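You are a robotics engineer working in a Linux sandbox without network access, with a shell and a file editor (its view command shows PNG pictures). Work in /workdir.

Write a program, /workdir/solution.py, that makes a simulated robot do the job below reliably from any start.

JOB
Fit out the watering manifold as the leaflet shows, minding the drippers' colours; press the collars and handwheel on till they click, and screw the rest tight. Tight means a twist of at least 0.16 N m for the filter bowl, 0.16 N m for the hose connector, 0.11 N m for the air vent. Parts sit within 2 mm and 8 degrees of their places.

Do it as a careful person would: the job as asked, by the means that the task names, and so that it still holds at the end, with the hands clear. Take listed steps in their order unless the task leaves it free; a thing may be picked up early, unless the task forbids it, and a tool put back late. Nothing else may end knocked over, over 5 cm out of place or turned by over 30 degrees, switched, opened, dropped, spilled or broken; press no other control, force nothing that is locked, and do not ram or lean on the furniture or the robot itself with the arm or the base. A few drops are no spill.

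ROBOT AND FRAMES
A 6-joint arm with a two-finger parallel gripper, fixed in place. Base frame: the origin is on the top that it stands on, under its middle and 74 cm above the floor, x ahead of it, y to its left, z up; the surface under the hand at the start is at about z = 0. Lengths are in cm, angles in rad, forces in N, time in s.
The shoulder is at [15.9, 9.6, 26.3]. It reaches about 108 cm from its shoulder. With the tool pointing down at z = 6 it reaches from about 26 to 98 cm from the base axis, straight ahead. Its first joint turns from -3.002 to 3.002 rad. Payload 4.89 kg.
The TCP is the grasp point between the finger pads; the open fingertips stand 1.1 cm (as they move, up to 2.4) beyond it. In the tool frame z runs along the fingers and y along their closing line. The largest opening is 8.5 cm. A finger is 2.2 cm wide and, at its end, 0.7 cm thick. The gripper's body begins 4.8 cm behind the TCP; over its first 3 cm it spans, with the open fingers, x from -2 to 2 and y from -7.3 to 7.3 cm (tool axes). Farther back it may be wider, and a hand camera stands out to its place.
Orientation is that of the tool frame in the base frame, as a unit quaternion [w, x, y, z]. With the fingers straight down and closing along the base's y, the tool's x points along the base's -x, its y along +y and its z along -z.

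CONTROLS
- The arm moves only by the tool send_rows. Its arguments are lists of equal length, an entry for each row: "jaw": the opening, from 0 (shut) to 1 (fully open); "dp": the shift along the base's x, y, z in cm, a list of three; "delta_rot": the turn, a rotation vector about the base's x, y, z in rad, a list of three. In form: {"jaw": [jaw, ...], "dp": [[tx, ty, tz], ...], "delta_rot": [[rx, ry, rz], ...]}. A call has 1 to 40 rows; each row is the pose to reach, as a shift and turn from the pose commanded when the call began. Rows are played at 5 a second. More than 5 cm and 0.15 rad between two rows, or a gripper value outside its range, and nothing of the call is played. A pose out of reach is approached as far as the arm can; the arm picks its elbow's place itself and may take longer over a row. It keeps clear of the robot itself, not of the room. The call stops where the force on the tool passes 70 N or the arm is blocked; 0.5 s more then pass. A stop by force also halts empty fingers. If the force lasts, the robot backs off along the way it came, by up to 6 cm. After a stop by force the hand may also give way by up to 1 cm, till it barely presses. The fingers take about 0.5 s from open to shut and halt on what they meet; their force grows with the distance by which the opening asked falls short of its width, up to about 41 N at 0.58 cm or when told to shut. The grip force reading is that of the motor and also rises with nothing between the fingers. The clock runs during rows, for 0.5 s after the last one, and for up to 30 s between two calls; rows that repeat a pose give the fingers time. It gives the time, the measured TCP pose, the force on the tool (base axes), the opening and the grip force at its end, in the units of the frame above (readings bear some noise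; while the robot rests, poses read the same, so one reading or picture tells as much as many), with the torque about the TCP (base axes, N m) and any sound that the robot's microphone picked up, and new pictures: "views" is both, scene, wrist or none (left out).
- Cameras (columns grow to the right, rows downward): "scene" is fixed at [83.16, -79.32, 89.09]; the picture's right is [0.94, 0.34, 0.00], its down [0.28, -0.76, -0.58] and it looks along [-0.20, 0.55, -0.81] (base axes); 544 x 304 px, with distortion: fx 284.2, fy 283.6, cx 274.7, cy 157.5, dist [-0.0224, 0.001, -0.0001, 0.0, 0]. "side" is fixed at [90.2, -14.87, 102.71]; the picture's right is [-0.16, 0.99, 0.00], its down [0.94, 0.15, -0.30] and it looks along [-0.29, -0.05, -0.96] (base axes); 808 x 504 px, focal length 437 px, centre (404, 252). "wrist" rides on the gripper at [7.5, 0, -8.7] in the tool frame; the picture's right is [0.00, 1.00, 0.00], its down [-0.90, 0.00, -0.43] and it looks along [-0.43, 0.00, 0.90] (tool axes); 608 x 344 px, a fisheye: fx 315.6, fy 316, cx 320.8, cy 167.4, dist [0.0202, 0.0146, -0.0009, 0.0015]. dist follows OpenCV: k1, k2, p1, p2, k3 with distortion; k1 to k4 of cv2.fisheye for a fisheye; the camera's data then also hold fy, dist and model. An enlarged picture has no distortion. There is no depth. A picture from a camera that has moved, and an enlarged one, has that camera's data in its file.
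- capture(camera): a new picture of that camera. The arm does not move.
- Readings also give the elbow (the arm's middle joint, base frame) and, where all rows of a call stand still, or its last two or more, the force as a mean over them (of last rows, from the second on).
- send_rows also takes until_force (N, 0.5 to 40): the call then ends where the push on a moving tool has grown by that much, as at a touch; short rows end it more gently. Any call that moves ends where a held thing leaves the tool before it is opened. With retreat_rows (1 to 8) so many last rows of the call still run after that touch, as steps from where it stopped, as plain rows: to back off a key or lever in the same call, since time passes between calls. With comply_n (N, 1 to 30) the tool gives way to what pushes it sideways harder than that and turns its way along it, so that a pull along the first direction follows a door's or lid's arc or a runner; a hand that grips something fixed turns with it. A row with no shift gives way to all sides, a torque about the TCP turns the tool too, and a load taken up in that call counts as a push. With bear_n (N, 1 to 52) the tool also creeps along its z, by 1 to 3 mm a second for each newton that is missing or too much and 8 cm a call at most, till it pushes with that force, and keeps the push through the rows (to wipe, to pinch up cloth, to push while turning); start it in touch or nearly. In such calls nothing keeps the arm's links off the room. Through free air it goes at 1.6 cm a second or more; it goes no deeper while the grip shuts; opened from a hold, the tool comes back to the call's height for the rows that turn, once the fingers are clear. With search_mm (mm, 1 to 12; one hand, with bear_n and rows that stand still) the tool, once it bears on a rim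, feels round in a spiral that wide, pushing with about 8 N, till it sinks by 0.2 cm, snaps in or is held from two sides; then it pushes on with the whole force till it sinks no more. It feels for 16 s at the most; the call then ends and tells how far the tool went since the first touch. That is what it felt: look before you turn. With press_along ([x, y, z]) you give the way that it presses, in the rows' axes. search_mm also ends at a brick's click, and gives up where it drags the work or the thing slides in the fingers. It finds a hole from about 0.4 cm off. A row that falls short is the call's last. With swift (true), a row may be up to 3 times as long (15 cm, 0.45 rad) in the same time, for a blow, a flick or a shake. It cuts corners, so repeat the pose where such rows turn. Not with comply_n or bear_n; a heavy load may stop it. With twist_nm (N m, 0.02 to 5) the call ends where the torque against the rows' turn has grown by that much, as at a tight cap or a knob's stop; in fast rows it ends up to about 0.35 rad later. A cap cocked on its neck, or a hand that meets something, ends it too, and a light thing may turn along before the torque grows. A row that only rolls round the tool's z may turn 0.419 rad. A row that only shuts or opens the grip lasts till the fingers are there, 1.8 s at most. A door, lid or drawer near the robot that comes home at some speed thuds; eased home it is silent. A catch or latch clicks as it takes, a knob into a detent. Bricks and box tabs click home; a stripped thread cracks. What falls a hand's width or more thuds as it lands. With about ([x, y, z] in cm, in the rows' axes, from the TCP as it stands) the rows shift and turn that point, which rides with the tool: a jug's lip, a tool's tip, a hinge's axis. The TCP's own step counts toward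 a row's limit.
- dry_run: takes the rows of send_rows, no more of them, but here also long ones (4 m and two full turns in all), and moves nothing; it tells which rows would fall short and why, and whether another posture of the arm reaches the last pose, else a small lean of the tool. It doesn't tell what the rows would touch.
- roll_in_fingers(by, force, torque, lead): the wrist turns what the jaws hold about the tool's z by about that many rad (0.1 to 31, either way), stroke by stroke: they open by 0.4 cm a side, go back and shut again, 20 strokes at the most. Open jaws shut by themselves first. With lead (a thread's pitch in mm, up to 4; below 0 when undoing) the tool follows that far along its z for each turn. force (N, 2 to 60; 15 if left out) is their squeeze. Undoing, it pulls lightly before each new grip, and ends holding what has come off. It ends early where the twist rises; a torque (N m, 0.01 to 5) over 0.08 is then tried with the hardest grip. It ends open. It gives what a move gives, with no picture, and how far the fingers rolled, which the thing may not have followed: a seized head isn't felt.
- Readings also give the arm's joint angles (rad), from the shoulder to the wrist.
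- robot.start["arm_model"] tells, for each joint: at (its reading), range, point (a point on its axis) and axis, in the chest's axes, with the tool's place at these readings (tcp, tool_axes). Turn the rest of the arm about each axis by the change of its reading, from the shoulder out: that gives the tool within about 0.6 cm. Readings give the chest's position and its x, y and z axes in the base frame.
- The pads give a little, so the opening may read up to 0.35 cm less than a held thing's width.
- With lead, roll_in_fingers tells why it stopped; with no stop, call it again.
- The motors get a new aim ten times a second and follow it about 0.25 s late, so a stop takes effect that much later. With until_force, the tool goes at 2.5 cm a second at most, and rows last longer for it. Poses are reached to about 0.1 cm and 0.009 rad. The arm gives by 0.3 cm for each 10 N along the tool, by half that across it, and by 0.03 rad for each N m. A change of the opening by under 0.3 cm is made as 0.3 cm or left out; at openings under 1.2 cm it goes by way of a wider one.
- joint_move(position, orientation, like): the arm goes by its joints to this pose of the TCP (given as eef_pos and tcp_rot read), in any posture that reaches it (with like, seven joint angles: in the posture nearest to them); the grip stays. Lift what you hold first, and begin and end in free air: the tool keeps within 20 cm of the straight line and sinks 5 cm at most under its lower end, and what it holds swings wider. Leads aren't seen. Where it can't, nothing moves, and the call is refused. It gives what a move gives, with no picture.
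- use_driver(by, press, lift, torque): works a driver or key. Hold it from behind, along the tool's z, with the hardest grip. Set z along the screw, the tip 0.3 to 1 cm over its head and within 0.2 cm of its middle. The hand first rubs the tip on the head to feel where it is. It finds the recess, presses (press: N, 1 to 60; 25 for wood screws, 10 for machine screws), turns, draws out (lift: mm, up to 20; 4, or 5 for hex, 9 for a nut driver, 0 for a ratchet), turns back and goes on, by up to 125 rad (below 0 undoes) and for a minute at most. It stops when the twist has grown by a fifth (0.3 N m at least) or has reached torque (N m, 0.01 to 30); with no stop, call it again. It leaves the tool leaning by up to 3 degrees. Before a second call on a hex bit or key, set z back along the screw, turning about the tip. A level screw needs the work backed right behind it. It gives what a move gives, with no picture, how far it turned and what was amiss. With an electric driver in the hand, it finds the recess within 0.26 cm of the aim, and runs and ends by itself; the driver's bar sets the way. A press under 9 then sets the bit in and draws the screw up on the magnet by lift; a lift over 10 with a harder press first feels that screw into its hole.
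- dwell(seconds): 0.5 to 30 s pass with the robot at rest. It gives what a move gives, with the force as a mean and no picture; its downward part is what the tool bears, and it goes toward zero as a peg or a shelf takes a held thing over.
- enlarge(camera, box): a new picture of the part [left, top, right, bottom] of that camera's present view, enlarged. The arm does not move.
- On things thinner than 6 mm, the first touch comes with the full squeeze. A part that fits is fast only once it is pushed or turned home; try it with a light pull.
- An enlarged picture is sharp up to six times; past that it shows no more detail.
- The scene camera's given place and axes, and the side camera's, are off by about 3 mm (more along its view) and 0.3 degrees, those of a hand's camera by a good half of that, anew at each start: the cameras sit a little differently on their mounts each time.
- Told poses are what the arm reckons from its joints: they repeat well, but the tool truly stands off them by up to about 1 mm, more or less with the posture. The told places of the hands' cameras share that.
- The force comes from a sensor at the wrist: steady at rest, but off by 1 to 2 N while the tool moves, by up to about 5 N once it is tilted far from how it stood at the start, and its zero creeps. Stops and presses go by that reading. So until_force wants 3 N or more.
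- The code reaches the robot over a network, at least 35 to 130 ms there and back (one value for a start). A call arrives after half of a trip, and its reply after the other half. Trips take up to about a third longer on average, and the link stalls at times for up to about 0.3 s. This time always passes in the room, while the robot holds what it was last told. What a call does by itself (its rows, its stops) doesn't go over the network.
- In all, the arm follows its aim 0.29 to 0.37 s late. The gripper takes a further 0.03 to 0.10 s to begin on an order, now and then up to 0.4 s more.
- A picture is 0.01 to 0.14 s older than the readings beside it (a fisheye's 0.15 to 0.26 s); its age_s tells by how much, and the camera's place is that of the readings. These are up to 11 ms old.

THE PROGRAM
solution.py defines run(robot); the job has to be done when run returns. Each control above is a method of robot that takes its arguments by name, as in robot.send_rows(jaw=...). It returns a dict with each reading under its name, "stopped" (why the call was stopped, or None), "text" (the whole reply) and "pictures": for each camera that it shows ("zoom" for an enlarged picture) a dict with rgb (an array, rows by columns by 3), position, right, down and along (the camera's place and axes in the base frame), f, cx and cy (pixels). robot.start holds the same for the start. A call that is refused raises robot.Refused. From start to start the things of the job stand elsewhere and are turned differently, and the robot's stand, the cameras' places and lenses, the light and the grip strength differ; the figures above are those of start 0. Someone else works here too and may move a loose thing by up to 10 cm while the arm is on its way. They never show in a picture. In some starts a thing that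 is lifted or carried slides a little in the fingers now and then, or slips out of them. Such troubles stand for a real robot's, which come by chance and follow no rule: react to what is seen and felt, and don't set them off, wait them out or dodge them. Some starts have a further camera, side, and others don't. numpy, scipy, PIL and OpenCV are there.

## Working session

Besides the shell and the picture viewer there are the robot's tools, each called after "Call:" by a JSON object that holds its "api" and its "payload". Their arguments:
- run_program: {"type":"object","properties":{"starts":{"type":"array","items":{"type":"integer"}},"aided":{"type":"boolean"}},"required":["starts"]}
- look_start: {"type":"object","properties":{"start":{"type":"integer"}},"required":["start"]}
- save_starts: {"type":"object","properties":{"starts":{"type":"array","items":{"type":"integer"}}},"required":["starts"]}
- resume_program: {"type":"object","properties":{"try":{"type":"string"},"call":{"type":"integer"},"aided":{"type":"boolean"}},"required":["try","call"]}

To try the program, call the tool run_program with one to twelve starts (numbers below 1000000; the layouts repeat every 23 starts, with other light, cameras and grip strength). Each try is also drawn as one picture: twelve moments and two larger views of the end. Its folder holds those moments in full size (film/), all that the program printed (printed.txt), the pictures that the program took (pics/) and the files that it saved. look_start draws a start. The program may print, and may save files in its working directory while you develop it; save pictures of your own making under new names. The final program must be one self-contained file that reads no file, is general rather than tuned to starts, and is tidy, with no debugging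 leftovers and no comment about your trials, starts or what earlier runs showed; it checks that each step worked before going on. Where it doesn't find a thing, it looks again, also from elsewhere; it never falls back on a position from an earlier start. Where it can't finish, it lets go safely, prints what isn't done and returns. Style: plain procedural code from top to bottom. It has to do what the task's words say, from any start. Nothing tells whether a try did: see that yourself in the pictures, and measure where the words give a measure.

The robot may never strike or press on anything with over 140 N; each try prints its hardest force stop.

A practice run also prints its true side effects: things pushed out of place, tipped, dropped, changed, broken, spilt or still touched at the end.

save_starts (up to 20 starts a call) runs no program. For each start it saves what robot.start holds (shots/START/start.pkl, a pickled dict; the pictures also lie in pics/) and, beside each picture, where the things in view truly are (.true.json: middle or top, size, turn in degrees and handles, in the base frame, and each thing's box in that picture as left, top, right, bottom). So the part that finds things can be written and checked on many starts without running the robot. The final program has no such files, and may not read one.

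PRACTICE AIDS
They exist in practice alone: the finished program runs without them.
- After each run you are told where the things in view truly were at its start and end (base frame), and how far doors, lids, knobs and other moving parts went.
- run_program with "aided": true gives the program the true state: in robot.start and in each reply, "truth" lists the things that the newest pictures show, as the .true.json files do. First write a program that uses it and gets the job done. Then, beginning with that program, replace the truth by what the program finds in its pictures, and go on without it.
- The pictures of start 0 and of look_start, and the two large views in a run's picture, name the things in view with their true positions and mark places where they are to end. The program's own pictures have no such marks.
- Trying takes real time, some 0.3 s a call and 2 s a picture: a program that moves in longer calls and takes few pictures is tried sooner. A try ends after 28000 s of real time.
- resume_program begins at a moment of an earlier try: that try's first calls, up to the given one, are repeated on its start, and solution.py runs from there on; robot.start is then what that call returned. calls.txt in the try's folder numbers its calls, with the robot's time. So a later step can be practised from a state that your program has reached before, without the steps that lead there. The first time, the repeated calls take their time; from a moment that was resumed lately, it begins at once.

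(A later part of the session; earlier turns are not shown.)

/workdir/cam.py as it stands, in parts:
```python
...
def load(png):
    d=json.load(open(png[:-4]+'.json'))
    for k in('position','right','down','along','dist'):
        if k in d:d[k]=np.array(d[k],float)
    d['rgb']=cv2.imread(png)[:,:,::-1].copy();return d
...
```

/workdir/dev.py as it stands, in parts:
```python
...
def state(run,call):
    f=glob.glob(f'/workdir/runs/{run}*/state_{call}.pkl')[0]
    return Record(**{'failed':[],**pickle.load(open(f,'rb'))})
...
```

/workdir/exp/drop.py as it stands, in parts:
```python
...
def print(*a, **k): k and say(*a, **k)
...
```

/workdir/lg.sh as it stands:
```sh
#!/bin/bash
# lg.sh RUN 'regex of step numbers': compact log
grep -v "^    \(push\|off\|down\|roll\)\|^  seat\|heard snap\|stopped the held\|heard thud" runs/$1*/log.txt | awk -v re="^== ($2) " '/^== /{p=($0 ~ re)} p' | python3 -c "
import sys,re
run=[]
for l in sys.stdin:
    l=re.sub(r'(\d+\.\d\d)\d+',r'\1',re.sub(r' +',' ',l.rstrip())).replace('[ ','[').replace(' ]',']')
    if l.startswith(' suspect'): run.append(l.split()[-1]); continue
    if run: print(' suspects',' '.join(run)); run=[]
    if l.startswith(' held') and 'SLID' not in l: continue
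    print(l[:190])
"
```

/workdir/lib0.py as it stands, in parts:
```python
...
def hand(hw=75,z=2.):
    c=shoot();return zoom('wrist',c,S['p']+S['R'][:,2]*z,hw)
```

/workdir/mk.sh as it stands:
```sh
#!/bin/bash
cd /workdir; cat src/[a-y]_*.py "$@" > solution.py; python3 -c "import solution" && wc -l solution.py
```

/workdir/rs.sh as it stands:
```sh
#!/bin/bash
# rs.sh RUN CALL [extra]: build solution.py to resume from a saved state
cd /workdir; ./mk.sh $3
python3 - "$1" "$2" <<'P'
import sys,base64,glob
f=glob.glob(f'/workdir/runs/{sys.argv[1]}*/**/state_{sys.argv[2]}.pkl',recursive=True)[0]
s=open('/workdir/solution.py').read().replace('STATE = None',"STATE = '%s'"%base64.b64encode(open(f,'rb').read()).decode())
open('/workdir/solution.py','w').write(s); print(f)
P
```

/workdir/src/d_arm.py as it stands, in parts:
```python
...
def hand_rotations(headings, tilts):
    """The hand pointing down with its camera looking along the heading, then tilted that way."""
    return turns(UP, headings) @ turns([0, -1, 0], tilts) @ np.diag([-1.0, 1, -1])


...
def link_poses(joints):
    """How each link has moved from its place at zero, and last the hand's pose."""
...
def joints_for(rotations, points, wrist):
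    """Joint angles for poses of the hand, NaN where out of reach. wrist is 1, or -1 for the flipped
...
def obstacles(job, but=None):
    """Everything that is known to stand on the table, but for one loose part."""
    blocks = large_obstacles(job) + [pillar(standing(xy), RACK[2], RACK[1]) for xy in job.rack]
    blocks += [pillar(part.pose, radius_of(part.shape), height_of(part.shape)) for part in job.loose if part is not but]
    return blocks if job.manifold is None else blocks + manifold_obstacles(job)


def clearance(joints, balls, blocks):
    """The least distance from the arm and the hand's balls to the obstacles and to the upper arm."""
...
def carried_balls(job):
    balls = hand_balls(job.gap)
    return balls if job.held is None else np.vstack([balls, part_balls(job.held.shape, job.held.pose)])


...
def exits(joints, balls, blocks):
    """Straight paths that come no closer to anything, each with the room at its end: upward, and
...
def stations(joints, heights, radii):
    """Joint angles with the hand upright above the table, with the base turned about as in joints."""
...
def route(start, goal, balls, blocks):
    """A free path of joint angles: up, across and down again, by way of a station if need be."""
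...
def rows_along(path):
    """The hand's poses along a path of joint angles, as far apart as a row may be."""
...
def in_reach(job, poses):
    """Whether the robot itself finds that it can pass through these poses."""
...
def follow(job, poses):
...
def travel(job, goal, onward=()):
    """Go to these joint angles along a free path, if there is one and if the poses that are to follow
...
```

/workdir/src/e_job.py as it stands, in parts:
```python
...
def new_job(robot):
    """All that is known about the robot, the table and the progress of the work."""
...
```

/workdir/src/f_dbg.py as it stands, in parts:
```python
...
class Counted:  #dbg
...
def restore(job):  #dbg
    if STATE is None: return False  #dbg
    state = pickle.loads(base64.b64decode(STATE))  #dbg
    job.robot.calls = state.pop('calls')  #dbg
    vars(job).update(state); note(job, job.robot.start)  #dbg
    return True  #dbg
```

Call:
{"api": "run_program", "payload": {"starts": [491,484,498,501,502,504]}}

```text
start 491: the program ran to its end; ended at 2276 s after 1344 calls; force stops 0; side effects: none; picture: runs/036_start491/film.png
truly, at the start (base frame, cm): watering manifold middle [34.0, 8.6, 3.4], turned -62.0 degrees; blue dripper middle [15.2, 35.1, 2.7], turned -34.0 degrees; yellow dripper middle [11.8, 37.4, 2.7], turned -34.0 degrees; red dripper middle [8.3, 39.7, 2.7], turned -34.0 degrees; red dripper middle [10.7, 43.4, 2.7], turned -34.0 degrees; blue dripper middle [17.7, 38.7, 2.7], turned -34.0 degrees; yellow dripper middle [14.2, 41.1, 2.7], turned -34.0 degrees; filter seal middle [45.8, -11.1, 0.4], turned -21.0 degrees; filter screen middle [59.0, 4.2, 2.5], turned -36.0 degrees; locking collar middle [-4.8, 25.5, 0.8], turned -74.0 degrees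; locking collar middle [3.7, 21.0, 0.8], turned -35.0 degrees; locking collar middle [13.0, 15.5, 0.8], turned -6.0 degrees; locking collar middle [3.4, 35.0, 0.8], turned -31.0 degrees; locking collar middle [18.4, 22.2, 0.8], turned -53.0 degrees; locking collar middle [27.1, 31.5, 0.8], turned -45.0 degrees; filter bowl middle [62.9, 9.4, 3.9], turned -57.0 degrees
truly, at the end (base frame, cm): watering manifold middle [33.7, 8.6, 3.4], turned -62.0 degrees; blue dripper middle [33.7, 1.5, 5.7], turned -111.0 degrees; yellow dripper middle [35.7, -2.2, 5.7], turned -149.0 degrees; red dripper middle [31.7, 5.1, 5.7], turned 107.0 degrees; red dripper middle [29.7, 8.8, 5.7], turned -111.0 degrees; blue dripper middle [25.8, 16.2, 5.7], turned -80.0 degrees; yellow dripper middle [27.7, 12.5, 5.7], turned -96.0 degrees; filter seal middle [38.8, 8.1, 5.2], turned 10.0 degrees; filter screen middle [38.8, 8.1, 7.9], turned -27.0 degrees; locking collar middle [31.7, 5.1, 4.6], turned 177.0 degrees; locking collar middle [33.7, 1.4, 4.6], turned -127.0 degrees; locking collar middle [35.7, -2.3, 4.6], turned 178.0 degrees; locking collar middle [27.8, 12.5, 4.6], turned 100.0 degrees; locking collar middle [29.8, 8.8, 4.6], turned -100.0 degrees; locking collar middle [25.8, 16.2, 4.6], turned -178.0 degrees; filter bowl middle [38.8, 8.1, 7.5], turned -54.0 degrees
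3:dripper:ok:171 5:dripper:ok:84 6:collar:ok:288 7:collar:ok:247 9:collar:ok:153 11:collar:ok:180 12:connector:ok:152 13:vent:ok:254 14:handwheel:ok:162 15:seal:ok:64 16:screen:ok:50 17:bowl:ok:181
calls 1344 time 2276.2

start 484: the program ran to its end; ended at 1142 s after 766 calls; force stops 0; side effects: none; picture: runs/036_start484/film.png
truly, at the start (base frame, cm): watering manifold middle [31.9, 1.1, 3.4], turned -63.0 degrees; blue dripper middle [17.1, 36.4, 2.7], turned -54.0 degrees; yellow dripper middle [14.6, 39.8, 2.7], turned -54.0 degrees; red dripper middle [12.1, 43.2, 2.7], turned -54.0 degrees; red dripper middle [15.7, 45.8, 2.7], turned -54.0 degrees; blue dripper middle [20.6, 39.0, 2.7], turned -54.0 degrees; yellow dripper middle [18.2, 42.4, 2.7], turned -54.0 degrees; filter seal middle [46.6, -12.8, 0.4], turned -30.0 degrees; filter screen middle [55.0, -11.9, 2.5], turned -19.0 degrees; locking collar middle [-0.6, 21.5, 0.8], turned -63.0 degrees; locking collar middle [4.5, 28.4, 0.8], turned -56.0 degrees; locking collar middle [22.6, 22.2, 0.8], turned -22.0 degrees; locking collar middle [4.4, 38.4, 0.8], turned -63.0 degrees; locking collar middle [13.4, 20.1, 0.8], turned -17.0 degrees; locking collar middle [11.7, 32.3, 0.8], turned -58.0 degrees; filter bowl middle [65.4, 3.3, 3.9], turned -35.0 degrees
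truly, at the end (base frame, cm): watering manifold middle [31.9, 1.1, 3.4], turned -63.0 degrees; blue dripper middle [31.7, -6.0, 5.7], turned -147.0 degrees; yellow dripper middle [33.6, -9.7, 5.7], turned -150.0 degrees; red dripper middle [29.8, -2.3, 5.7], turned 24.0 degrees; red dripper middle [28.0, 1.5, 5.7], turned 144.0 degrees; blue dripper middle [24.1, 9.0, 5.7], turned -87.0 degrees; yellow dripper middle [26.0, 5.2, 5.7], turned -132.0 degrees; filter seal middle [46.6, -12.8, 0.4], turned -30.0 degrees; filter screen middle [55.0, -12.1, 2.5], turned -19.0 degrees; locking collar middle [-0.6, 21.5, 0.8], turned -63.0 degrees; locking collar middle [29.8, -2.3, 4.6], turned -164.0 degrees; locking collar middle [27.9, 1.5, 4.6], turned -84.0 degrees; locking collar middle [24.1, 9.0, 4.6], turned -156.0 degrees; locking collar middle [31.5, 1.3, 1.8], turned -79.0 degrees; locking collar middle [54.1, -2.9, 0.8], turned -15.0 degrees; filter bowl middle [65.4, 3.3, 3.9], turned -35.0 degrees
0:dripper:ok:85 2:dripper:ok:139 3:dripper:ok:130 5:dripper:ok:145 7:collar:FAIL:157 8:collar:ok:42 10:collar:FAIL:211 11:collar:FAIL:0
calls 766 time 1141.8

start 498: the program ran to its end; ended at 2516 s after 1427 calls; force stops 0; side effects: none; picture: runs/036_start498/film.png
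truly, at the start (base frame, cm): watering manifold middle [32.2, -2.1, 3.4], turned -90.0 degrees; blue dripper middle [37.8, 31.8, 2.7], turned -102.0 degrees; yellow dripper middle [38.6, 35.9, 2.7], turned -102.0 degrees; red dripper middle [39.5, 40.0, 2.7], turned -102.0 degrees; red dripper middle [43.8, 39.1, 2.7], turned -102.0 degrees; blue dripper middle [42.1, 30.9, 2.7], turned -102.0 degrees; yellow dripper middle [42.9, 35.0, 2.7], turned -102.0 degrees; filter seal middle [18.1, -11.5, 0.4], turned -61.0 degrees; filter screen middle [40.7, -20.4, 2.5], turned -92.0 degrees; locking collar middle [19.4, 43.3, 0.8], turned -70.0 degrees; locking collar middle [11.9, 26.7, 0.8], turned -86.0 degrees; locking collar middle [22.0, 19.9, 0.8], turned -75.0 degrees; locking collar middle [26.2, 44.1, 0.8], turned -81.0 degrees; locking collar middle [17.0, 23.6, 0.8], turned -86.0 degrees; locking collar middle [28.7, 21.1, 0.8], turned -68.0 degrees; filter bowl middle [37.8, -32.1, 3.9], turned -118.0 degrees
truly, at the end (base frame, cm): watering manifold middle [32.0, -2.0, 3.4], turned -90.0 degrees; blue dripper middle [28.6, 8.5, 5.7], turned 59.0 degrees; yellow dripper middle [28.5, 4.3, 5.7], turned -77.0 degrees; red dripper middle [28.6, 0.1, 5.7], turned -177.0 degrees; red dripper middle [28.7, -4.1, 5.7], turned -12.0 degrees; blue dripper middle [28.6, -8.3, 5.7], turned -12.0 degrees; yellow dripper middle [28.7, -12.5, 5.7], turned 169.0 degrees; filter screen middle [36.3, -4.7, 7.9], turned -80.0 degrees; locking collar middle [28.5, 8.5, 4.6], turned -99.0 degrees; locking collar middle [28.7, -8.3, 4.6], turned 170.0 degrees; locking collar middle [28.6, -4.1, 4.6], turned 154.0 degrees; locking collar middle [28.6, 4.3, 4.6], turned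 -50.0 degrees; locking collar middle [28.7, -12.5, 4.6], turned -177.0 degrees; locking collar middle [28.6, 0.1, 4.6], turned -114.0 degrees; filter bowl middle [36.2, -4.7, 7.5], turned 97.0 degrees; hose connector middle [35.9, 8.6, 5.8], turned -92.0 degrees
0:dripper:ok:116 1:dripper:ok:123 3:dripper:ok:169 6:collar:ok:220 7:collar:ok:223 9:collar:ok:176 12:connector:ok:262 13:vent:ok:317 14:handwheel:ok:173 15:seal:ok:92 16:screen:ok:64 17:bowl:ok:228
calls 1427 time 2515.8

start 501: the program ran to its end; ended at 2485 s after 1537 calls; force stops 0; side effects: none; picture: runs/036_start501/film.png
truly, at the start (base frame, cm): watering manifold middle [36.8, 5.1, 3.4], turned -50.0 degrees; blue dripper middle [26.1, 41.5, 2.7], turned -42.0 degrees; yellow dripper middle [22.9, 44.3, 2.7], turned -42.0 degrees; red dripper middle [19.8, 47.1, 2.7], turned -42.0 degrees; red dripper middle [22.8, 50.4, 2.7], turned -42.0 degrees; blue dripper middle [29.0, 44.7, 2.7], turned -42.0 degrees; yellow dripper middle [25.9, 47.5, 2.7], turned -42.0 degrees; filter seal middle [35.4, -17.0, 0.4], turned -44.0 degrees; filter screen middle [55.3, 2.8, 2.5], turned -58.0 degrees; locking collar middle [-5.8, 23.8, 0.8], turned -9.0 degrees; locking collar middle [19.6, 28.6, 0.8], turned -61.0 degrees; locking collar middle [11.8, 19.9, 0.8], turned -73.0 degrees; locking collar middle [1.5, 36.7, 0.8], turned -12.0 degrees; locking collar middle [3.2, 26.3, 0.8], turned -15.0 degrees; locking collar middle [20.1, 36.1, 0.8], turned -41.0 degrees; filter bowl middle [63.4, -7.4, 3.9], turned -85.0 degrees
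truly, at the end (base frame, cm): watering manifold middle [36.7, 5.1, 3.4], turned -51.0 degrees; blue dripper middle [27.5, 11.0, 5.7], turned -32.0 degrees; yellow dripper middle [40.8, -5.1, 5.7], turned -151.0 degrees; red dripper middle [32.8, 4.5, 5.7], turned -130.0 degrees; red dripper middle [35.4, 1.3, 5.7], turned -123.0 degrees; blue dripper middle [38.1, -2.0, 5.7], turned -119.0 degrees; yellow dripper middle [57.0, -14.9, 2.1], turned 18.0 degrees; filter seal middle [40.8, -5.1, 5.8], turned -36.0 degrees; filter screen middle [41.8, 5.6, 7.9], turned 116.0 degrees; locking collar middle [38.1, -1.9, 4.6], turned -134.0 degrees; locking collar middle [32.8, 4.5, 4.6], turned -126.0 degrees; locking collar middle [40.8, -5.2, 4.6], turned -165.0 degrees; locking collar middle [30.1, 7.8, 4.6], turned -94.0 degrees; locking collar middle [35.4, 1.3, 4.6], turned -111.0 degrees; locking collar middle [27.4, 11.0, 4.6], turned -148.0 degrees; filter bowl middle [41.7, 5.6, 7.5], turned 102.0 degrees
0:dripper:ok:95 1:dripper:FAIL:94 2:dripper:ok:97 7:collar:ok:68 10:collar:ok:84 12:connector:ok:243 13:vent:ok:210 14:handwheel:ok:170 15:seal:FAIL:579 16:screen:ok:285 17:bowl:ok:201
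calls 1537 time 2485.0

start 502: the program ran to its end; ended at 1788 s after 1116 calls; force stops 0; side effects: none; picture: runs/036_start502/film.png
truly, at the start (base frame, cm): watering manifold middle [32.7, 11.1, 3.4], turned -61.0 degrees; blue dripper middle [20.6, 30.7, 2.7], turned -48.0 degrees; yellow dripper middle [17.8, 33.8, 2.7], turned -48.0 degrees; red dripper middle [15.0, 36.9, 2.7], turned -48.0 degrees; red dripper middle [18.3, 39.9, 2.7], turned -48.0 degrees; blue dripper middle [23.9, 33.7, 2.7], turned -48.0 degrees; yellow dripper middle [21.1, 36.8, 2.7], turned -48.0 degrees; filter seal middle [41.5, -11.2, 0.4], turned -59.0 degrees; filter screen middle [53.1, 2.2, 2.5], turned -71.0 degrees; locking collar middle [6.3, 41.7, 0.8], turned -57.0 degrees; locking collar middle [13.8, 25.1, 0.8], turned -40.0 degrees; locking collar middle [-3.0, 16.9, 0.8], turned -33.0 degrees; locking collar middle [14.3, 45.4, 0.8], turned -56.0 degrees; locking collar middle [3.9, 23.7, 0.8], turned -26.0 degrees; locking collar middle [8.4, 28.7, 0.8], turned -6.0 degrees; filter bowl middle [60.5, -7.6, 3.9], turned -14.0 degrees
truly, at the end (base frame, cm): watering manifold middle [32.8, 11.1, 3.4], turned -61.0 degrees; blue dripper middle [32.8, 4.0, 5.7], turned -104.0 degrees; yellow dripper middle [34.9, 0.3, 5.7], turned 137.0 degrees; red dripper middle [30.9, 7.6, 5.7], turned -114.0 degrees; red dripper middle [28.8, 11.3, 5.7], turned -109.0 degrees; blue dripper middle [24.8, 18.7, 5.7], turned -79.0 degrees; yellow dripper middle [26.8, 14.9, 5.7], turned -94.0 degrees; filter seal middle [37.8, 10.7, 5.2], turned -38.0 degrees; filter screen middle [37.9, 10.7, 7.9], turned -59.0 degrees; locking collar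 middle [26.8, 15.0, 4.6], turned -137.0 degrees; locking collar middle [30.8, 7.6, 4.6], turned -108.0 degrees; locking collar middle [34.8, 0.2, 4.6], turned -153.0 degrees; locking collar middle [24.8, 18.7, 4.6], turned 37.0 degrees; locking collar middle [32.8, 3.9, 4.6], turned -111.0 degrees; locking collar middle [28.8, 11.3, 4.6], turned 117.0 degrees; filter bowl middle [37.8, 10.6, 7.5], turned 36.0 degrees
3:dripper:ok:140 6:collar:ok:200 8:collar:ok:166 10:collar:ok:144 12:connector:ok:133 13:vent:ok:121 14:handwheel:ok:119 15:seal:ok:66 16:screen:ok:52 17:bowl:ok:192
calls 1116 time 1787.7

start 504: the program ran to its end; ended at 2747 s after 1544 calls; force stops 0; side effects: none; picture: runs/036_start504/film.png
truly, at the start (base frame, cm): watering manifold middle [32.7, 12.3, 3.4], turned -31.0 degrees; blue dripper middle [19.4, 44.5, 2.7], turned -62.0 degrees; yellow dripper middle [17.4, 48.2, 2.7], turned -62.0 degrees; red dripper middle [15.4, 51.9, 2.7], turned -62.0 degrees; red dripper middle [19.3, 54.0, 2.7], turned -62.0 degrees; blue dripper middle [23.3, 46.6, 2.7], turned -62.0 degrees; yellow dripper middle [21.3, 50.3, 2.7], turned -62.0 degrees; filter seal middle [29.7, -9.8, 0.4], turned -50.0 degrees; filter screen middle [52.3, -5.4, 2.5], turned -42.0 degrees; locking collar middle [-6.5, 37.8, 0.8], turned -82.0 degrees; locking collar middle [-2.6, 17.3, 0.8], turned -37.0 degrees; locking collar middle [1.6, 22.3, 0.8], turned -77.0 degrees; locking collar middle [6.5, 41.3, 0.8], turned -58.0 degrees; locking collar middle [5.5, 33.5, 0.8], turned -51.0 degrees; locking collar middle [19.4, 35.0, 0.8], turned -14.0 degrees; filter bowl middle [62.8, -1.3, 3.9], turned -44.0 degrees
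truly, at the end (base frame, cm): watering manifold middle [32.7, 12.5, 3.4], turned -30.0 degrees; blue dripper middle [21.9, 14.9, 5.7], turned -97.0 degrees; yellow dripper middle [40.1, 4.2, 5.7], turned -30.0 degrees; red dripper middle [29.2, 10.6, 5.7], turned -140.0 degrees; red dripper middle [32.8, 8.4, 5.7], turned -137.0 degrees; blue dripper middle [36.4, 6.3, 5.7], turned -130.0 degrees; yellow dripper middle [37.5, 24.5, 0.7], turned 39.0 degrees; filter seal middle [37.3, 14.7, 5.2], turned 6.0 degrees; filter screen middle [37.3, 14.7, 7.9], turned 28.0 degrees; locking collar middle [29.1, 10.6, 4.7], turned 125.0 degrees; locking collar middle [40.0, 4.2, 4.6], turned -136.0 degrees; locking collar middle [36.4, 6.4, 4.6], turned -152.0 degrees; locking collar middle [21.9, 14.8, 4.6], turned -167.0 degrees; locking collar middle [32.8, 8.5, 4.6], turned -156.0 degrees; locking collar middle [25.5, 12.7, 4.6], turned -65.0 degrees; filter bowl middle [37.2, 14.7, 7.5], turned -129.0 degrees
0:dripper:ok:151 1:dripper:FAIL:106 4:dripper:ok:90 5:dripper:ok:59 6:collar:ok:540 8:collar:ok:222 9:collar:ok:261 11:collar:ok:67 12:connector:ok:136 13:vent:ok:308 14:handwheel:ok:174 15:seal:ok:89 16:screen:ok:114 17:bowl:ok:187
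calls 1544 time 2747.3
```

```bash
cd /workdir; ./lg.sh 036_start484 '7|10|11' | head -70; echo; ./lg.sh 036_start501 '1' | head -30; echo; ./lg.sh 036_start504 '1' | head -30
```

```text
== 7 ('fit_part', 'collar') call 475 t 688.8
 approach 0.0 4.6 0.05
 again 0.93 0.7 [-0.00 -0.00 -0.] False
 gripped collar [11.67 32.18 -0.] gap 2.67 46.8 [0.25 0.33 0.33] tilt 0.01 axis [-0.00 -0.00 -1.] -1.56
 lifted 2.67 [0.00 0. 2.76] 0.0 True 0
 ** DROP collar 7 15 [26.55, 14.74, 16.31] local [-14.53 1.38 16.31]
SETBACK the collar has left the fingers 491
== 7 ('fit_part', 'collar') call 491 t 706.1
 suspects 0.37 0.83
 examined collar [25.74 7.30 4.29] lean 1.48 0.32 [-8.28 -2.71 4.29]
 suspects 0.83
 examined collar [39.46 -5.11 3.72] lean 1.88 0.13 [9.01 3.89 3.72]
 suspects 0.95
 examined collar [47.29 11.06 1.41] lean 1.58 0.98 [-1.85 18.20 1.41]
 approach 37.6 4.2 -0.15
 again 0.8 0.68 [-0.07 -0.04 -0.] False
 gripped collar [47.03 10.24 1.42] gap 1.59 46.9 [0.3 0.72 0.03] tilt 0.64 axis [0.60 -0.64 0.46] -1.01
 lifted 1.59 [-1.12 0. 1.56] -2.23 False 3
SETBACK it found no way there; nothing moved 564
== 7 ('fit_part', 'collar') call 564 t 832.7
SETBACK it found no way there; nothing moved 569
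== 7 ('fit_part', 'collar') call 569 t 839.2
SETBACK it found no way there; nothing moved 574
 ** FAILED collar
== 7 ('set_down',) call 574 t 845.8
SETBACK it found no way there; nothing moved 579
== 10 ('fit_part', 'collar') call 637 t 930.6
 approach 0.0 4.6 0.05
 again 0.93 0.71 [-0.01 0.02 -0.] False
 gripped collar [13.31 20.04 -0.] gap 2.73 46.4 [0.49 0.66 -0.5] tilt 0.0 axis [-0.00 0.00 -1.] -1.57
 lifted 2.73 [0. -0. 2.84] 0.0 True 0
 ** DROP collar 13 17 [31.81, -3.79, 16.36] local [4.42 -2.30 16.36]
SETBACK the collar has left the fingers 651
== 10 ('fit_part', 'collar') call 651 t 946.9
 approach 0.0 4.6 0.05
 again 0.55 0.82 [0.45 -0.51 -0.] False
 examined collar [41.94 -12.02 0.80] lean 3.14 0.9 [16.33 3.03 0.80]
 approach 15.0 4.0 0.05
 again 0.88 0.74 [0.01 0.00 -0.] False
 gripped collar [41.96 -12.01 1.60] gap 2.73 46.7 [-1.15 1.08 -0.3] tilt 0.96 axis [-0.81 -0.00 0.57] -0.88
 lifted 2.73 [0.00 0. 1.59] 2.18 True 3
SETBACK it found no way there; nothing moved 694
== 10 ('fit_part', 'collar') call 694 t 1019.9
 set down [53.30 -3.36 1.37] lean 1.57 tilt 0.61 low -0.04 9.0
 examined collar [54.13 -3.29 1.41] lean 1.57 0.99 [14.04 17.85 1.41]
 approach 12.4 4.0 0.05
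 again 0.95 0.81 [0.04 -0.02 -0.] False
 gripped collar [53.48 -3.71 1.41] gap 2.79 46.7 [0.32 0.9 -0.38] tilt 0.16 axis [0.98 0.00 -0.15] -1.68
 lifted 2.79 [-0.95 -0. 2.05] -1.42 True 3
 set down [54.57 -3.63 1.41] lean 1.57 tilt 0.16 low 0.0 6.0
 examined collar [54.00 -3.11 1.41] lean 1.58 0.94 [13.82 17.81 1.41]
 approach 3.7 4.2 0.05
 again 1.03 0.8 [-0.07 -0.00 -0.] False
 gripped collar [54.50 -3.68 1.42] gap 2.79 47.3 [-0.8 -0.84 0.31] tilt 0.64 axis [-0.80 0.00 -0.59] -1.94
 lifted 2.79 [1.14 -0. 2.70] 0.93 True 3
 set down [54.05 -3.02 0.11] lean 0.01 tilt 0.94 low 0.11 0.0
SETBACK the wrist cannot change its posture 766
== 10 ('fit_part', 'collar') call 766 t 1141.8
SETBACK the wrist cannot change its posture 766
 ** FAILED collar
== 11 ('fit_part', 'collar') call 766 t 1141.8
SETBACK the wrist cannot change its posture 766
== 11 ('fit_part', 'collar') call 766 t 1141.8
SETBACK the wrist cannot change its posture 766
== 11 ('fit_part', 'collar') call 766 t 1141.8
SETBACK the wrist cannot change its posture 766
== 11 ('fit_part', 'collar') call 766 t 1141.8
SETBACK the wrist cannot change its posture 766
 ** FAILED collar
== 11 ('withdraw',) call 766 t 1141.8

== 1 ('fit_part', 'yellow dripper') call 90 t 121.4
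 approach 0.0 3.0 0.05
 again 1.01 0.5 [-0.07 0.05 0.] False
 gripped yellow dripper [22.92 44.30 0.6] gap 1.24 46.5 [-0.14 -0.18 0.53] tilt 0.01 axis [0.00 -0.00 -1.] 1.57
 lifted 1.24 [-0.00 0. 3.88] -0.0 True 0
SETBACK it found no way there; nothing moved 112
== 1 ('fit_part', 'yellow dripper') call 112 t 151.3
SETBACK it found no way there; nothing moved 117
== 1 ('fit_part', 'yellow dripper') call 117 t 157.3
SETBACK it found no way there; nothing moved 122
== 1 ('fit_part', 'yellow dripper') call 122 t 163.3
 set down [11.98 42.07 0.35] lean 0.0 tilt 0.0 low 0.35 0.0
 examined yellow dripper [12.02 42.17 2.10] lean 0.01 0.96 [-44.55 4.52 2.10]
 approach 0.0 3.0 0.05
 again 1.02 0.59 [-0.04 0.01 0.] False
 gripped yellow dripper [25.92 47.52 0.6] gap 1.24 46.6 [0.03 0.1 0.46] tilt 0.0 axis [-0.00 0.00 -1.] 1.57
 lifted 1.24 [0.01 -0. 3.9] 0.0 True 0
SETBACK it found no way there; nothing moved 155
 ** FAILED yellow dripper
== 1 ('set_down',) call 155 t 215.1
 set down [57.00 -14.95 0.03] lean 0.0 tilt 0.0 low 0.03 0.0
 examined yellow dripper [56.97 -14.94 2.10] lean 0.0 0.98 [28.11 2.92 2.10]

== 1 ('fit_part', 'yellow dripper') call 139 t 177.8
 approach 0.0 3.0 0.05
 again 0.98 0.45 [-0.00 -0.00 0.] True
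 approach 0.0 3.0 0.05
 again 0.96 0.44 [0.00 -0.00 0.] False
 gripped yellow dripper [17.48 48.23 0.6] gap 1.26 49.0 [-0.4 0.1 0.6] tilt 0.01 axis [-0.00 -0.00 -1.] 1.57
 lifted 1.26 [0.05 0. 3.91] 0.0 True 0
SETBACK it found no way there; nothing moved 164
== 1 ('fit_part', 'yellow dripper') call 164 t 215.3
SETBACK it found no way there; nothing moved 169
== 1 ('fit_part', 'yellow dripper') call 169 t 221.6
SETBACK it found no way there; nothing moved 174
== 1 ('fit_part', 'yellow dripper') call 174 t 227.8
 set down [0.04 38.99 -0.02] lean 0.0 tilt 0.01 low -0.02 0.0
 examined yellow dripper [0.04 38.96 2.10] lean 0.0 0.92 [-41.62 6.23 2.10]
 approach 0.0 3.0 0.05
 again 0.92 0.58 [-0.01 -0.01 0.] False
 gripped yellow dripper [21.35 50.33 0.6] gap 1.26 48.5 [-0.4 0.24 0.22] tilt 0.01 axis [0.00 -0.00 -1.] 1.56
 lifted 1.26 [0.04 0. 3.91] -0.0 True 0
SETBACK it found no way there; nothing moved 209
 ** FAILED yellow dripper
== 1 ('set_down',) call 209 t 284.2
 set down [12.08 41.98 0.01] lean 0.01 tilt 0.01 low 0.01 0.0
 examined yellow dripper [12.10 41.96 2.10] lean 0.0 0.93 [-32.8 14.97 2.10]
```

```bash
cd /workdir && sed -n 106,123p runs/036_start501/calls.txt; grep -c joint_move runs/036_*/calls.txt runs/033_*/calls.txt; grep -c "found no way" runs/0[23]*/log.txt | grep -v ":0"; cat > t29.py <<'P'
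from dev import *
for run,call in (('036_start501',112),('036_start501',117),('036_start504',164),('036_start484',564),('036_start484',766)):
    job=state(run,call)
    print(run,job.joints,job.hand[1])
    balls, blocks, wrist = carried_balls(job), obstacles(job), np.sign(job.joints[4])
    print('here',clearance(job.joints,balls,blocks), [r.round(1) for _,r in exits(job.joints,balls,blocks)])
    for start in stations(job.joints * [1, 1, 1, 1, 1, 0], (25, 22), (30, 36)):
        rotation, point = link_poses(start)[-1]
        end = np.r_[joints_for(hand_rotations(start[0] + np.pi / 2, 0), point, -wrist)[:5], 0]
        shares = np.linspace(0, 1, 41)[:, None]
        path = start + shares * (end - start) - 0.25 * np.sin(np.pi * shares) * [0, 1, 0, 0, 0, 0]
        if np.isfinite(end).all() and clearance(path, balls, blocks).min()>2:
            ok=route(job.joints,start,balls,blocks) is not None
            print('route',ok)
            if ok:
                for k in (0,6, 12, 20, 28, 34, 40): print('   ',k,path[k],link_poses(path[k])[-1][1])
                break
P
python3 t29.py
```

```text
106 144.5 s send_rows
107 146.1 s send_rows
108 146.3 s dry_run
109 148.4 s send_rows
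110 149.8 s joint_move
111 151.3 s joint_move
112 151.5 s dry_run
113 154.4 s send_rows
114 155.8 s joint_move
115 157.3 s joint_move
116 157.5 s dry_run
117 160.4 s send_rows
118 161.9 s joint_move
119 163.3 s joint_move
120 163.6 s dry_run
121 166.7 s send_rows
122 170.5 s send_rows
123 172.0 s send_rows
runs/036_start484/calls.txt:15
runs/036_start491/calls.txt:40
runs/036_start498/calls.txt:66
runs/036_start501/calls.txt:38
runs/036_start502/calls.txt:15
runs/036_start504/calls.txt:73
runs/033_start484/calls.txt:20
runs/033_start487/calls.txt:0
runs/033_start491/calls.txt:15
runs/033_start494/calls.txt:10
runs/028_start462/log.txt:3
runs/028_start465/log.txt:3
runs/036_start484/log.txt:5
runs/036_start498/log.txt:3
runs/036_start501/log.txt:4
runs/036_start504/log.txt:4
036_start501 [ 0.925 -0.213  2.168  1.213  0.63   0.002] [-5.23 39.87 35.9 ]
here 3.590071829635626 [np.float64(3.6), np.float64(2.8), np.float64(2.1), np.float64(1.4)]
route True
    0 [ 0.925 -0.15   2.321  2.17   1.571  0.   ] [16.965 36.815 22.   ]
    6 [ 0.925 -0.196  2.246  1.692  1.1    0.   ] [ 3.575 37.302 26.207]
    12 [ 0.925 -0.216  2.171  1.215  0.628  0.   ] [-5.288 39.817 35.875]
    20 [ 0.925 -0.174  2.072  0.577  0.     0.   ] [-4.617 48.387 45.867]
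    28 [ 0.925 -0.035  1.972 -0.06  -0.628  0.   ] [ 6.1   54.929 39.751]
    34 [ 0.925  0.122  1.897 -0.538 -1.1    0.   ] [13.033 49.853 27.994]
    40 [ 0.925  0.303  1.823 -1.016 -1.571  0.   ] [16.965 36.815 22.   ]
036_start501 [ 0.925 -0.22   2.173  1.222  0.628  0.005] [-5.25 39.85 35.91]
here 3.2997605553728793 [np.float64(3.3), np.float64(2.5), np.float64(1.8), np.float64(1.1)]
route True
    0 [ 0.925 -0.15   2.321  2.17   1.571  0.   ] [16.965 36.815 22.   ]
    6 [ 0.925 -0.196  2.246  1.692  1.1    0.   ] [ 3.575 37.302 26.207]
    12 [ 0.925 -0.216  2.171  1.215  0.628  0.   ] [-5.288 39.817 35.875]
    20 [ 0.925 -0.174  2.072  0.577  0.     0.   ] [-4.617 48.387 45.867]
    28 [ 0.925 -0.035  1.972 -0.06  -0.628  0.   ] [ 6.1   54.929 39.751]
    34 [ 0.925  0.122  1.897 -0.538 -1.1    0.   ] [13.033 49.853 27.994]
    40 [ 0.925  0.303  1.823 -1.016 -1.571  0.   ] [16.965 36.815 22.   ]
036_start504 [ 1.065 -0.216  2.169  1.218  0.63   0.007] [-10.68  37.92  35.91]
here 3.0969894938922717 [np.float64(3.1), np.float64(2.3), np.float64(1.6)]
route True
    0 [ 1.065 -0.15   2.321  2.17   1.571  0.   ] [11.72  37.985 22.   ]
    6 [ 1.065 -0.196  2.246  1.692  1.1    0.   ] [-1.607 36.599 26.207]
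    12 [ 1.065 -0.216  2.171  1.215  0.628  0.   ] [-10.734  37.852  35.875]
    20 [ 1.065 -0.174  2.072  0.577  0.     0.   ] [-11.265  46.432  45.867]
    28 [ 1.065 -0.035  1.972 -0.06  -0.628  0.   ] [-1.566 54.405 39.751]
    34 [ 1.065  0.122  1.897 -0.538 -1.1    0.   ] [ 6.007 50.347 27.994]
    40 [ 1.065  0.303  1.823 -1.016 -1.571  0.   ] [11.72  37.985 22.   ]
036_start484 [-0.419 -0.216  2.075 -0.141 -0.63  -0.002] [53.46 14.97 41.67]
here 12.813480473779414 [np.float64(12.8), np.float64(12.9), np.float64(13.0), np.float64(13.0), np.float64(13.1), np.float64(13.0), np.float64(12.9), np.float64(12.7)]
route True
    0 [-0.419  0.137  1.945 -1.059 -1.571  0.   ] [38.857  0.035 25.   ]
    6 [-0.419 -0.053  2.011 -0.599 -1.1    0.   ] [50.291  6.97  30.429]
    12 [-0.419 -0.218  2.077 -0.138 -0.628  0.   ] [53.419 14.982 41.68 ]
    20 [-0.419 -0.368  2.164  0.476  0.     0.   ] [44.506 24.011 47.498]
    28 [-0.419 -0.422  2.252  1.09   0.628  0.   ] [36.116 22.688 37.787]
    34 [-0.419 -0.41   2.317  1.55   1.1    0.   ] [35.915 13.373 28.625]
    40 [-0.419 -0.373  2.383  2.01   1.571  0.   ] [38.857  0.035 25.   ]
036_start484 [-0.84   1.04   1.6   -1.134 -0.827  0.737] [52.78 -7.56  5.01]
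here -0.21994228446649844 [np.float64(-0.2), np.float64(-0.2), np.float64(-0.2), np.float64(-0.2), np.float64(-0.2), np.float64(-0.2), np.float64(-0.2), np.float64(-0.2), np.float64(-0.2), np.float64(-0.2), np.float64(-0.2), np.float64(-0.2), np.float64(-0.2), np.float64(-0.2), np.float64(-0.2), np.float64(-0.2), np.float64(-0.2)]
route False
route False
route False
route False
route False
route False
route False
route False
route False
route False
route False
route False
route False
route False
route False
route False
route False
```

```bash
cd /workdir && cat > exp/flip.py <<'P'


def run(robot):
    robot = Counted(robot)
    job = new_job(robot)
    restore(job)
    for n in range(8):
        balls, blocks, wrist = carried_balls(job), obstacles(job), np.sign(job.joints[4])
        base = [0.925, 1.065, 0.2, -0.42, -0.9, 0.925, -0.42, 0.5][n]
        for start in stations(np.r_[base, job.joints[1:5], 0], (25, 22), (30, 36)):
            rotation, point = link_poses(start)[-1]
            end = np.r_[joints_for(hand_rotations(start[0] + np.pi / 2, 0), point, -wrist)[:5], 0]
            shares = np.linspace(0, 1, 41)[:, None]
            path = start + shares * (end - start) - 0.25 * np.sin(np.pi * shares) * [0, 1, 0, 0, 0, 0]
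            if not np.isfinite(end).all() or clearance(path, balls, blocks).min() < 2 or not travel(job, start):
                continue
            rows = rows_along(path)
            ok = in_reach(job, rows)
            out = []
            if ok:
                for k in range(0, len(rows), 40):
                    try:
                        follow(job, rows[k:k + 40])
                    except Setback as e:
                        print(e); break
            print(n, 'dry', ok, len(rows), 'want', end, 'got', job.joints, robot.clock)
            break
P
./rs.sh 036_start501 112 exp/flip.py
```

```text
1944 solution.py
/workdir/runs/036_start501/state_112.pkl
```

Call:
{"api": "resume_program", "payload": {"try": "036_start501", "call": 112}}

```text
start 501: the program crashed; ended at 165 s after 7 calls; force stops 0; side effects: none; picture: runs/037_start501/film.png
truly, at the start (base frame, cm): watering manifold middle [36.8, 5.1, 3.4], turned -50.0 degrees; blue dripper middle [26.1, 41.5, 2.7], turned -42.0 degrees; yellow dripper middle [22.9, 44.3, 2.7], turned -42.0 degrees; red dripper middle [19.8, 47.1, 2.7], turned -42.0 degrees; red dripper middle [22.8, 50.4, 2.7], turned -42.0 degrees; blue dripper middle [29.0, 44.7, 2.7], turned -42.0 degrees; yellow dripper middle [25.9, 47.5, 2.7], turned -42.0 degrees; filter seal middle [35.4, -17.0, 0.4], turned -44.0 degrees; filter screen middle [55.3, 2.8, 2.5], turned -58.0 degrees; locking collar middle [-5.8, 23.8, 0.8], turned -9.0 degrees; locking collar middle [19.6, 28.6, 0.8], turned -61.0 degrees; locking collar middle [11.8, 19.9, 0.8], turned -73.0 degrees; locking collar middle [1.5, 36.7, 0.8], turned -12.0 degrees; locking collar middle [3.2, 26.3, 0.8], turned -15.0 degrees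; locking collar middle [20.1, 36.1, 0.8], turned -41.0 degrees; filter bowl middle [63.4, -7.4, 3.9], turned -85.0 degrees
truly, at the end (base frame, cm): watering manifold middle [36.8, 5.1, 3.4], turned -50.0 degrees; blue dripper middle [27.5, 11.0, 5.7], turned -31.0 degrees; yellow dripper middle [8.2, 38.4, 2.1], turned 85.0 degrees; red dripper middle [19.8, 47.1, 2.7], turned -42.0 degrees; red dripper middle [22.8, 50.4, 2.7], turned -42.0 degrees; blue dripper middle [29.0, 44.7, 2.7], turned -42.0 degrees; yellow dripper middle [25.9, 47.5, 2.7], turned -42.0 degrees; filter seal middle [35.4, -17.0, 0.4], turned -44.0 degrees; filter screen middle [55.3, 2.8, 2.5], turned -58.0 degrees; locking collar middle [-5.8, 23.8, 0.8], turned -9.0 degrees; locking collar middle [19.6, 28.6, 0.8], turned -61.0 degrees; locking collar middle [11.8, 19.9, 0.8], turned -73.0 degrees; locking collar middle [1.5, 36.7, 0.8], turned -12.0 degrees; locking collar middle [3.2, 26.3, 0.8], turned -15.0 degrees; locking collar middle [20.1, 36.1, 0.8], turned -41.0 degrees; filter bowl middle [63.4, -7.4, 3.9], turned -85.0 degrees
0 dry True 36 want [ 0.925  0.303  1.823 -1.016 -1.571  0.   ] got [ 0.929  0.304  1.822 -1.016 -1.576  0.003] 163.4
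Traceback (most recent call last):
  File "solution.py", line 1932, in run
    if not np.isfinite(end).all() or clearance(path, balls, blocks).min() < 2 or not travel(job, start):
                                                                                     ~~~~~~^^^^^^^^^^^^
  File "solution.py", line 1106, in travel
    follow(job, rows_along(path))
    ~~~~~~^^^^^^^^^^^^^^^^^^^^^^^
  File "solution.py", line 1092, in follow
    check_hold(job)
    ~~~~~~~~~~^^^^^
  File "solution.py", line 1083, in check_hold
    raise Setback(f'the {part.kind} has left the fingers')
<run_path>.Setback: the yellow dripper has left the fingers
```

```bash
cd /workdir && python3 - <<'P'
s=open('exp/flip.py').read()
s=s.replace("    for n in range(8):","    job.held = None\n    for n in range(12):").replace("[0.925, 1.065, 0.2, -0.42, -0.9, 0.925, -0.42, 0.5][n]","[0.925, 1.065, 0.2, -0.42, -0.9, 0.925, -0.42, 0.5, 1.3, -0.9, -1.2, -1.2][n]")
s=s.replace("(25, 22), (30, 36))","[(25, 22), (22, 25), (30,)][n % 3], [(30, 36), (36, 30), (42, 30), (48, 36)][n % 4])")
s=s.replace("print(n, 'dry', ok, len(rows), 'want', end, 'got', job.joints, robot.clock)","print(n, 'dry', ok, len(rows), point.round(), end[4].round(1), 'error', np.abs(end - job.joints).max().round(3), robot.clock)")
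open('exp/flip.py','w').write(s)
P
./rs.sh 036_start501 112 exp/flip.py
```

```text
1945 solution.py
/workdir/runs/036_start501/state_112.pkl
```

Call:
{"api": "resume_program", "payload": {"try": "036_start501", "call": 112}}

```text
start 501: the program crashed; ended at 235 s after 37 calls; force stops 0; side effects: none; picture: runs/038_start501/film.png
truly, at the start (base frame, cm): watering manifold middle [36.8, 5.1, 3.4], turned -50.0 degrees; blue dripper middle [26.1, 41.5, 2.7], turned -42.0 degrees; yellow dripper middle [22.9, 44.3, 2.7], turned -42.0 degrees; red dripper middle [19.8, 47.1, 2.7], turned -42.0 degrees; red dripper middle [22.8, 50.4, 2.7], turned -42.0 degrees; blue dripper middle [29.0, 44.7, 2.7], turned -42.0 degrees; yellow dripper middle [25.9, 47.5, 2.7], turned -42.0 degrees; filter seal middle [35.4, -17.0, 0.4], turned -44.0 degrees; filter screen middle [55.3, 2.8, 2.5], turned -58.0 degrees; locking collar middle [-5.8, 23.8, 0.8], turned -9.0 degrees; locking collar middle [19.6, 28.6, 0.8], turned -61.0 degrees; locking collar middle [11.8, 19.9, 0.8], turned -73.0 degrees; locking collar middle [1.5, 36.7, 0.8], turned -12.0 degrees; locking collar middle [3.2, 26.3, 0.8], turned -15.0 degrees; locking collar middle [20.1, 36.1, 0.8], turned -41.0 degrees; filter bowl middle [63.4, -7.4, 3.9], turned -85.0 degrees
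truly, at the end (base frame, cm): watering manifold middle [36.8, 5.1, 3.4], turned -50.0 degrees; blue dripper middle [27.5, 11.0, 5.7], turned -31.0 degrees; yellow dripper middle [37.0, -27.6, 1.6], turned -14.0 degrees; red dripper middle [19.8, 47.1, 2.7], turned -42.0 degrees; red dripper middle [22.8, 50.4, 2.7], turned -42.0 degrees; blue dripper middle [29.0, 44.7, 2.7], turned -42.0 degrees; yellow dripper middle [25.9, 47.5, 2.7], turned -42.0 degrees; filter seal middle [35.4, -17.0, 0.4], turned -44.0 degrees; filter screen middle [55.3, 2.8, 2.5], turned -58.0 degrees; locking collar middle [-5.8, 23.8, 0.8], turned -9.0 degrees; locking collar middle [19.6, 28.6, 0.8], turned -61.0 degrees; locking collar middle [11.8, 19.9, 0.8], turned -73.0 degrees; locking collar middle [1.5, 36.7, 0.8], turned -12.0 degrees; locking collar middle [3.2, 26.3, 0.8], turned -15.0 degrees; locking collar middle [20.1, 36.1, 0.8], turned -41.0 degrees; filter bowl middle [63.4, -7.4, 3.9], turned -85.0 degrees
0 dry True 36 [17. 37. 22.] -1.6 error 0.007 163.4
1 dry True 36 [12. 38. 22.] 1.6 error 0.009 173.7
3 dry True 36 [44. -2. 25.] -1.6 error 0.003 186.9
4 dry True 36 [ 35. -15.  22.] 1.6 error 0.003 197.8
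6 dry True 36 [39.  0. 25.] -1.6 error 0.004 208.8
7 dry True 36 [31. 29. 22.] 1.6 error 0.008 220.5
9 dry True 36 [ 39. -20.  25.] -1.6 error 0.002 233.5
Traceback (most recent call last):
  File "solution.py", line 1933, in run
    if not np.isfinite(end).all() or clearance(path, balls, blocks).min() < 2 or not travel(job, start):
                                                                                     ~~~~~~^^^^^^^^^^^^
  File "solution.py", line 1106, in travel
    follow(job, rows_along(path))
    ~~~~~~^^^^^^^^^^^^^^^^^^^^^^^
  File "solution.py", line 1094, in follow
    raise Setback(f"the arm has stopped on its way: {reply['stopped']}")
<run_path>.Setback: the arm has stopped on its way: stopped in row 4: the held thing left the tool; the commanded pose is now the measured one
```

```bash
cd /workdir && python3 - <<'P'
import pickle
s=pickle.load(open('shots/0/start.pkl','rb'))
print([ (j['range']) for j in s['arm_model']['joints']] if 'joints' in s['arm_model'] else s['arm_model'])
P
./lg.sh 036_start501 '15' | head -60
```

```text
{'at': [-0.79622, -0.23457, 0.0, 2.13419, 1.89997, 1.57149, -0.79762], 'range': [[-2.96706, 2.96706], [-1.65806, 1.95477], [0.0, 0.0], [0.03491, 2.86234], [-1.15192, 4.76475], [-2.96706, 2.96706], [-3.05433, 3.05433]], 'point': [[6.0, 0.0, 0.0], [15.86, 9.65, 0.0], [15.86, 9.65, 0.0], [-0.41, 7.55, 41.34], [25.54, -18.97, 28.68], [34.62, -10.08, 28.68], [41.61, -17.24, 18.68]], 'axis': [[0.0, 0.0, 1.0], [0.7147, 0.6995, 0.0], [0.0, 0.0, 0.0], [0.7147, 0.6995, 0.0], [-0.7147, -0.6995, 0.0], [-0.6995, 0.7147, -0.0004], [-0.0002, -0.0007, -1.0]], 'slides': [False, False, False, False, False, False, False], 'tcp': [41.61, -17.25, 4.48], 'tool_axes': [[-1.0, -0.0015, 0.0002], [-0.0015, 1.0, -0.0007], [-0.0002, -0.0007, -1.0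]]}
== 15 ('fit_part', 'filter seal') call 837 t 1416.1
 approach 0.0 5.6 0.05
 again 1.17 1.24 [0.05 0.00 -0.] False
 gripped filter seal [35.40 -16.99 -0.] gap 2.75 2.7 [0.6 -0.03 1.38] tilt 0.01 axis [-0.00 -0.00 -1.] -1.56
 lifted 2.75 [-0.03 0. 2.46] 0.0 True 0
 ** DROP filter seal 7 11 [41.86, 2.81, 15.87] local [5.02 2.49 15.87]
SETBACK the filter seal has left the fingers 850
== 15 ('fit_part', 'filter seal') call 850 t 1430.3
 suspects 0.68 0.38 0.37 0.42 0.52
 examined filter seal [46.13 6.34 0.70] lean 1.17 0.45 [5.01 8.04 0.70]
 examined filter seal [41.30 -4.82 5.68] lean 0.34 1.0 [10.57 -2.78 5.68]
 approach 2.4 5.2 0.05
 again 1.11 1.12 [0.00 -0.02 -0.] False
 gripped filter seal [41.20 -4.93 5.30] gap 3.76 43.1 [0.77 -0.16 1.01] tilt 0.16 axis [0.17 0.00 -0.98] -1.71
 lifted 3.49 [-0.87 -0. 2.63] -0.18 True 3
 stopped stopped in row 3: the held thing left the tool; the commanded pose is now the measured one 1495.0 [42.35 -4.27 16.39]
SETBACK the filter seal has left the fingers 895
== 15 ('fit_part', 'filter seal') call 895 t 1495.0
 suspects 0.71 0.65 0.69 0.65
 examined filter seal [47.52 5.46 0.87] lean 1.5 0.46 [6.56 8.55 0.87]
 examined filter seal [33.66 2.07 6.11] lean 1.47 0.22 [0.38 -4.30 6.11]
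 suspects 0.84
 examined filter seal [43.98 9.09 1.07] lean 1.54 0.41 [1.51 8.12 1.07]
 suspects 0.84
 examined filter seal [44.61 4.74 5.96] lean 1.35 0.39 [5.27 5.85 5.96]
 suspects 1.25
 examined filter seal [40.16 -4.42 7.26] lean 1.21 0.4 [9.53 -3.41 7.26]
 suspects 1.01
 examined filter seal [40.65 -4.21 6.91] lean 1.26 0.42 [9.67 -2.89 6.91]
 suspects 0.78 0.57
 examined filter seal [49.83 -46.28 1.17] lean 1.46 0.43 [48.00 -22.53 1.17]
 examined filter seal [64.11 -58.39 1.10] lean 1.57 0.27 [66.42 -19.20 1.10]
 suspects 0.96
 examined filter seal [-7.17 50.66 0.73] lean 0.95 0.37 [-63.08 -4.98 0.73]
 suspects 0.74 0.56
 examined filter seal [-7.05 50.98 0.74] lean 1.2 0.47 [-63.25 -4.67 0.74]
 examined filter seal [-19.28 49.61 0.20] lean 1.23 0.35 [-69.96 -14.99 0.20]
SETBACK no filter seal is to be seen 1092
== 15 ('fit_part', 'filter seal') call 1092 t 1771.5
 suspects 1.04
 examined filter seal [-7.18 51.96 0.65] lean 1.57 0.4 [-64.09 -4.16 0.65]
 suspects 1.19
 examined filter seal [40.66 -4.23 6.88] lean 1.25 0.44 [9.70 -2.90 6.88]
 suspects 0.72 0.8 0.63 0.43
 examined filter seal [39.85 7.99 5.41] lean 0.99 0.28 [-0.25 4.24 5.41]
 examined filter seal [29.19 15.36 1.41] lean 1.12 0.25 [-12.71 0.68 1.41]
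 suspects 1.25
 examined filter seal [39.82 -5.86 7.40] lean 1.52 0.4 [10.43 -4.58 7.40]
 suspects 1.0
 examined filter seal [-7.17 50.94 0.50] lean 1.2 0.44 [-63.3 -4.80 0.50]
 suspects 0.88
 examined filter seal [51.06 -45.59 1.18] lean 1.08 0.33 [48.25 -21.14 1.18]
SETBACK no filter seal is to be seen 1224
 ** FAILED filter seal
```

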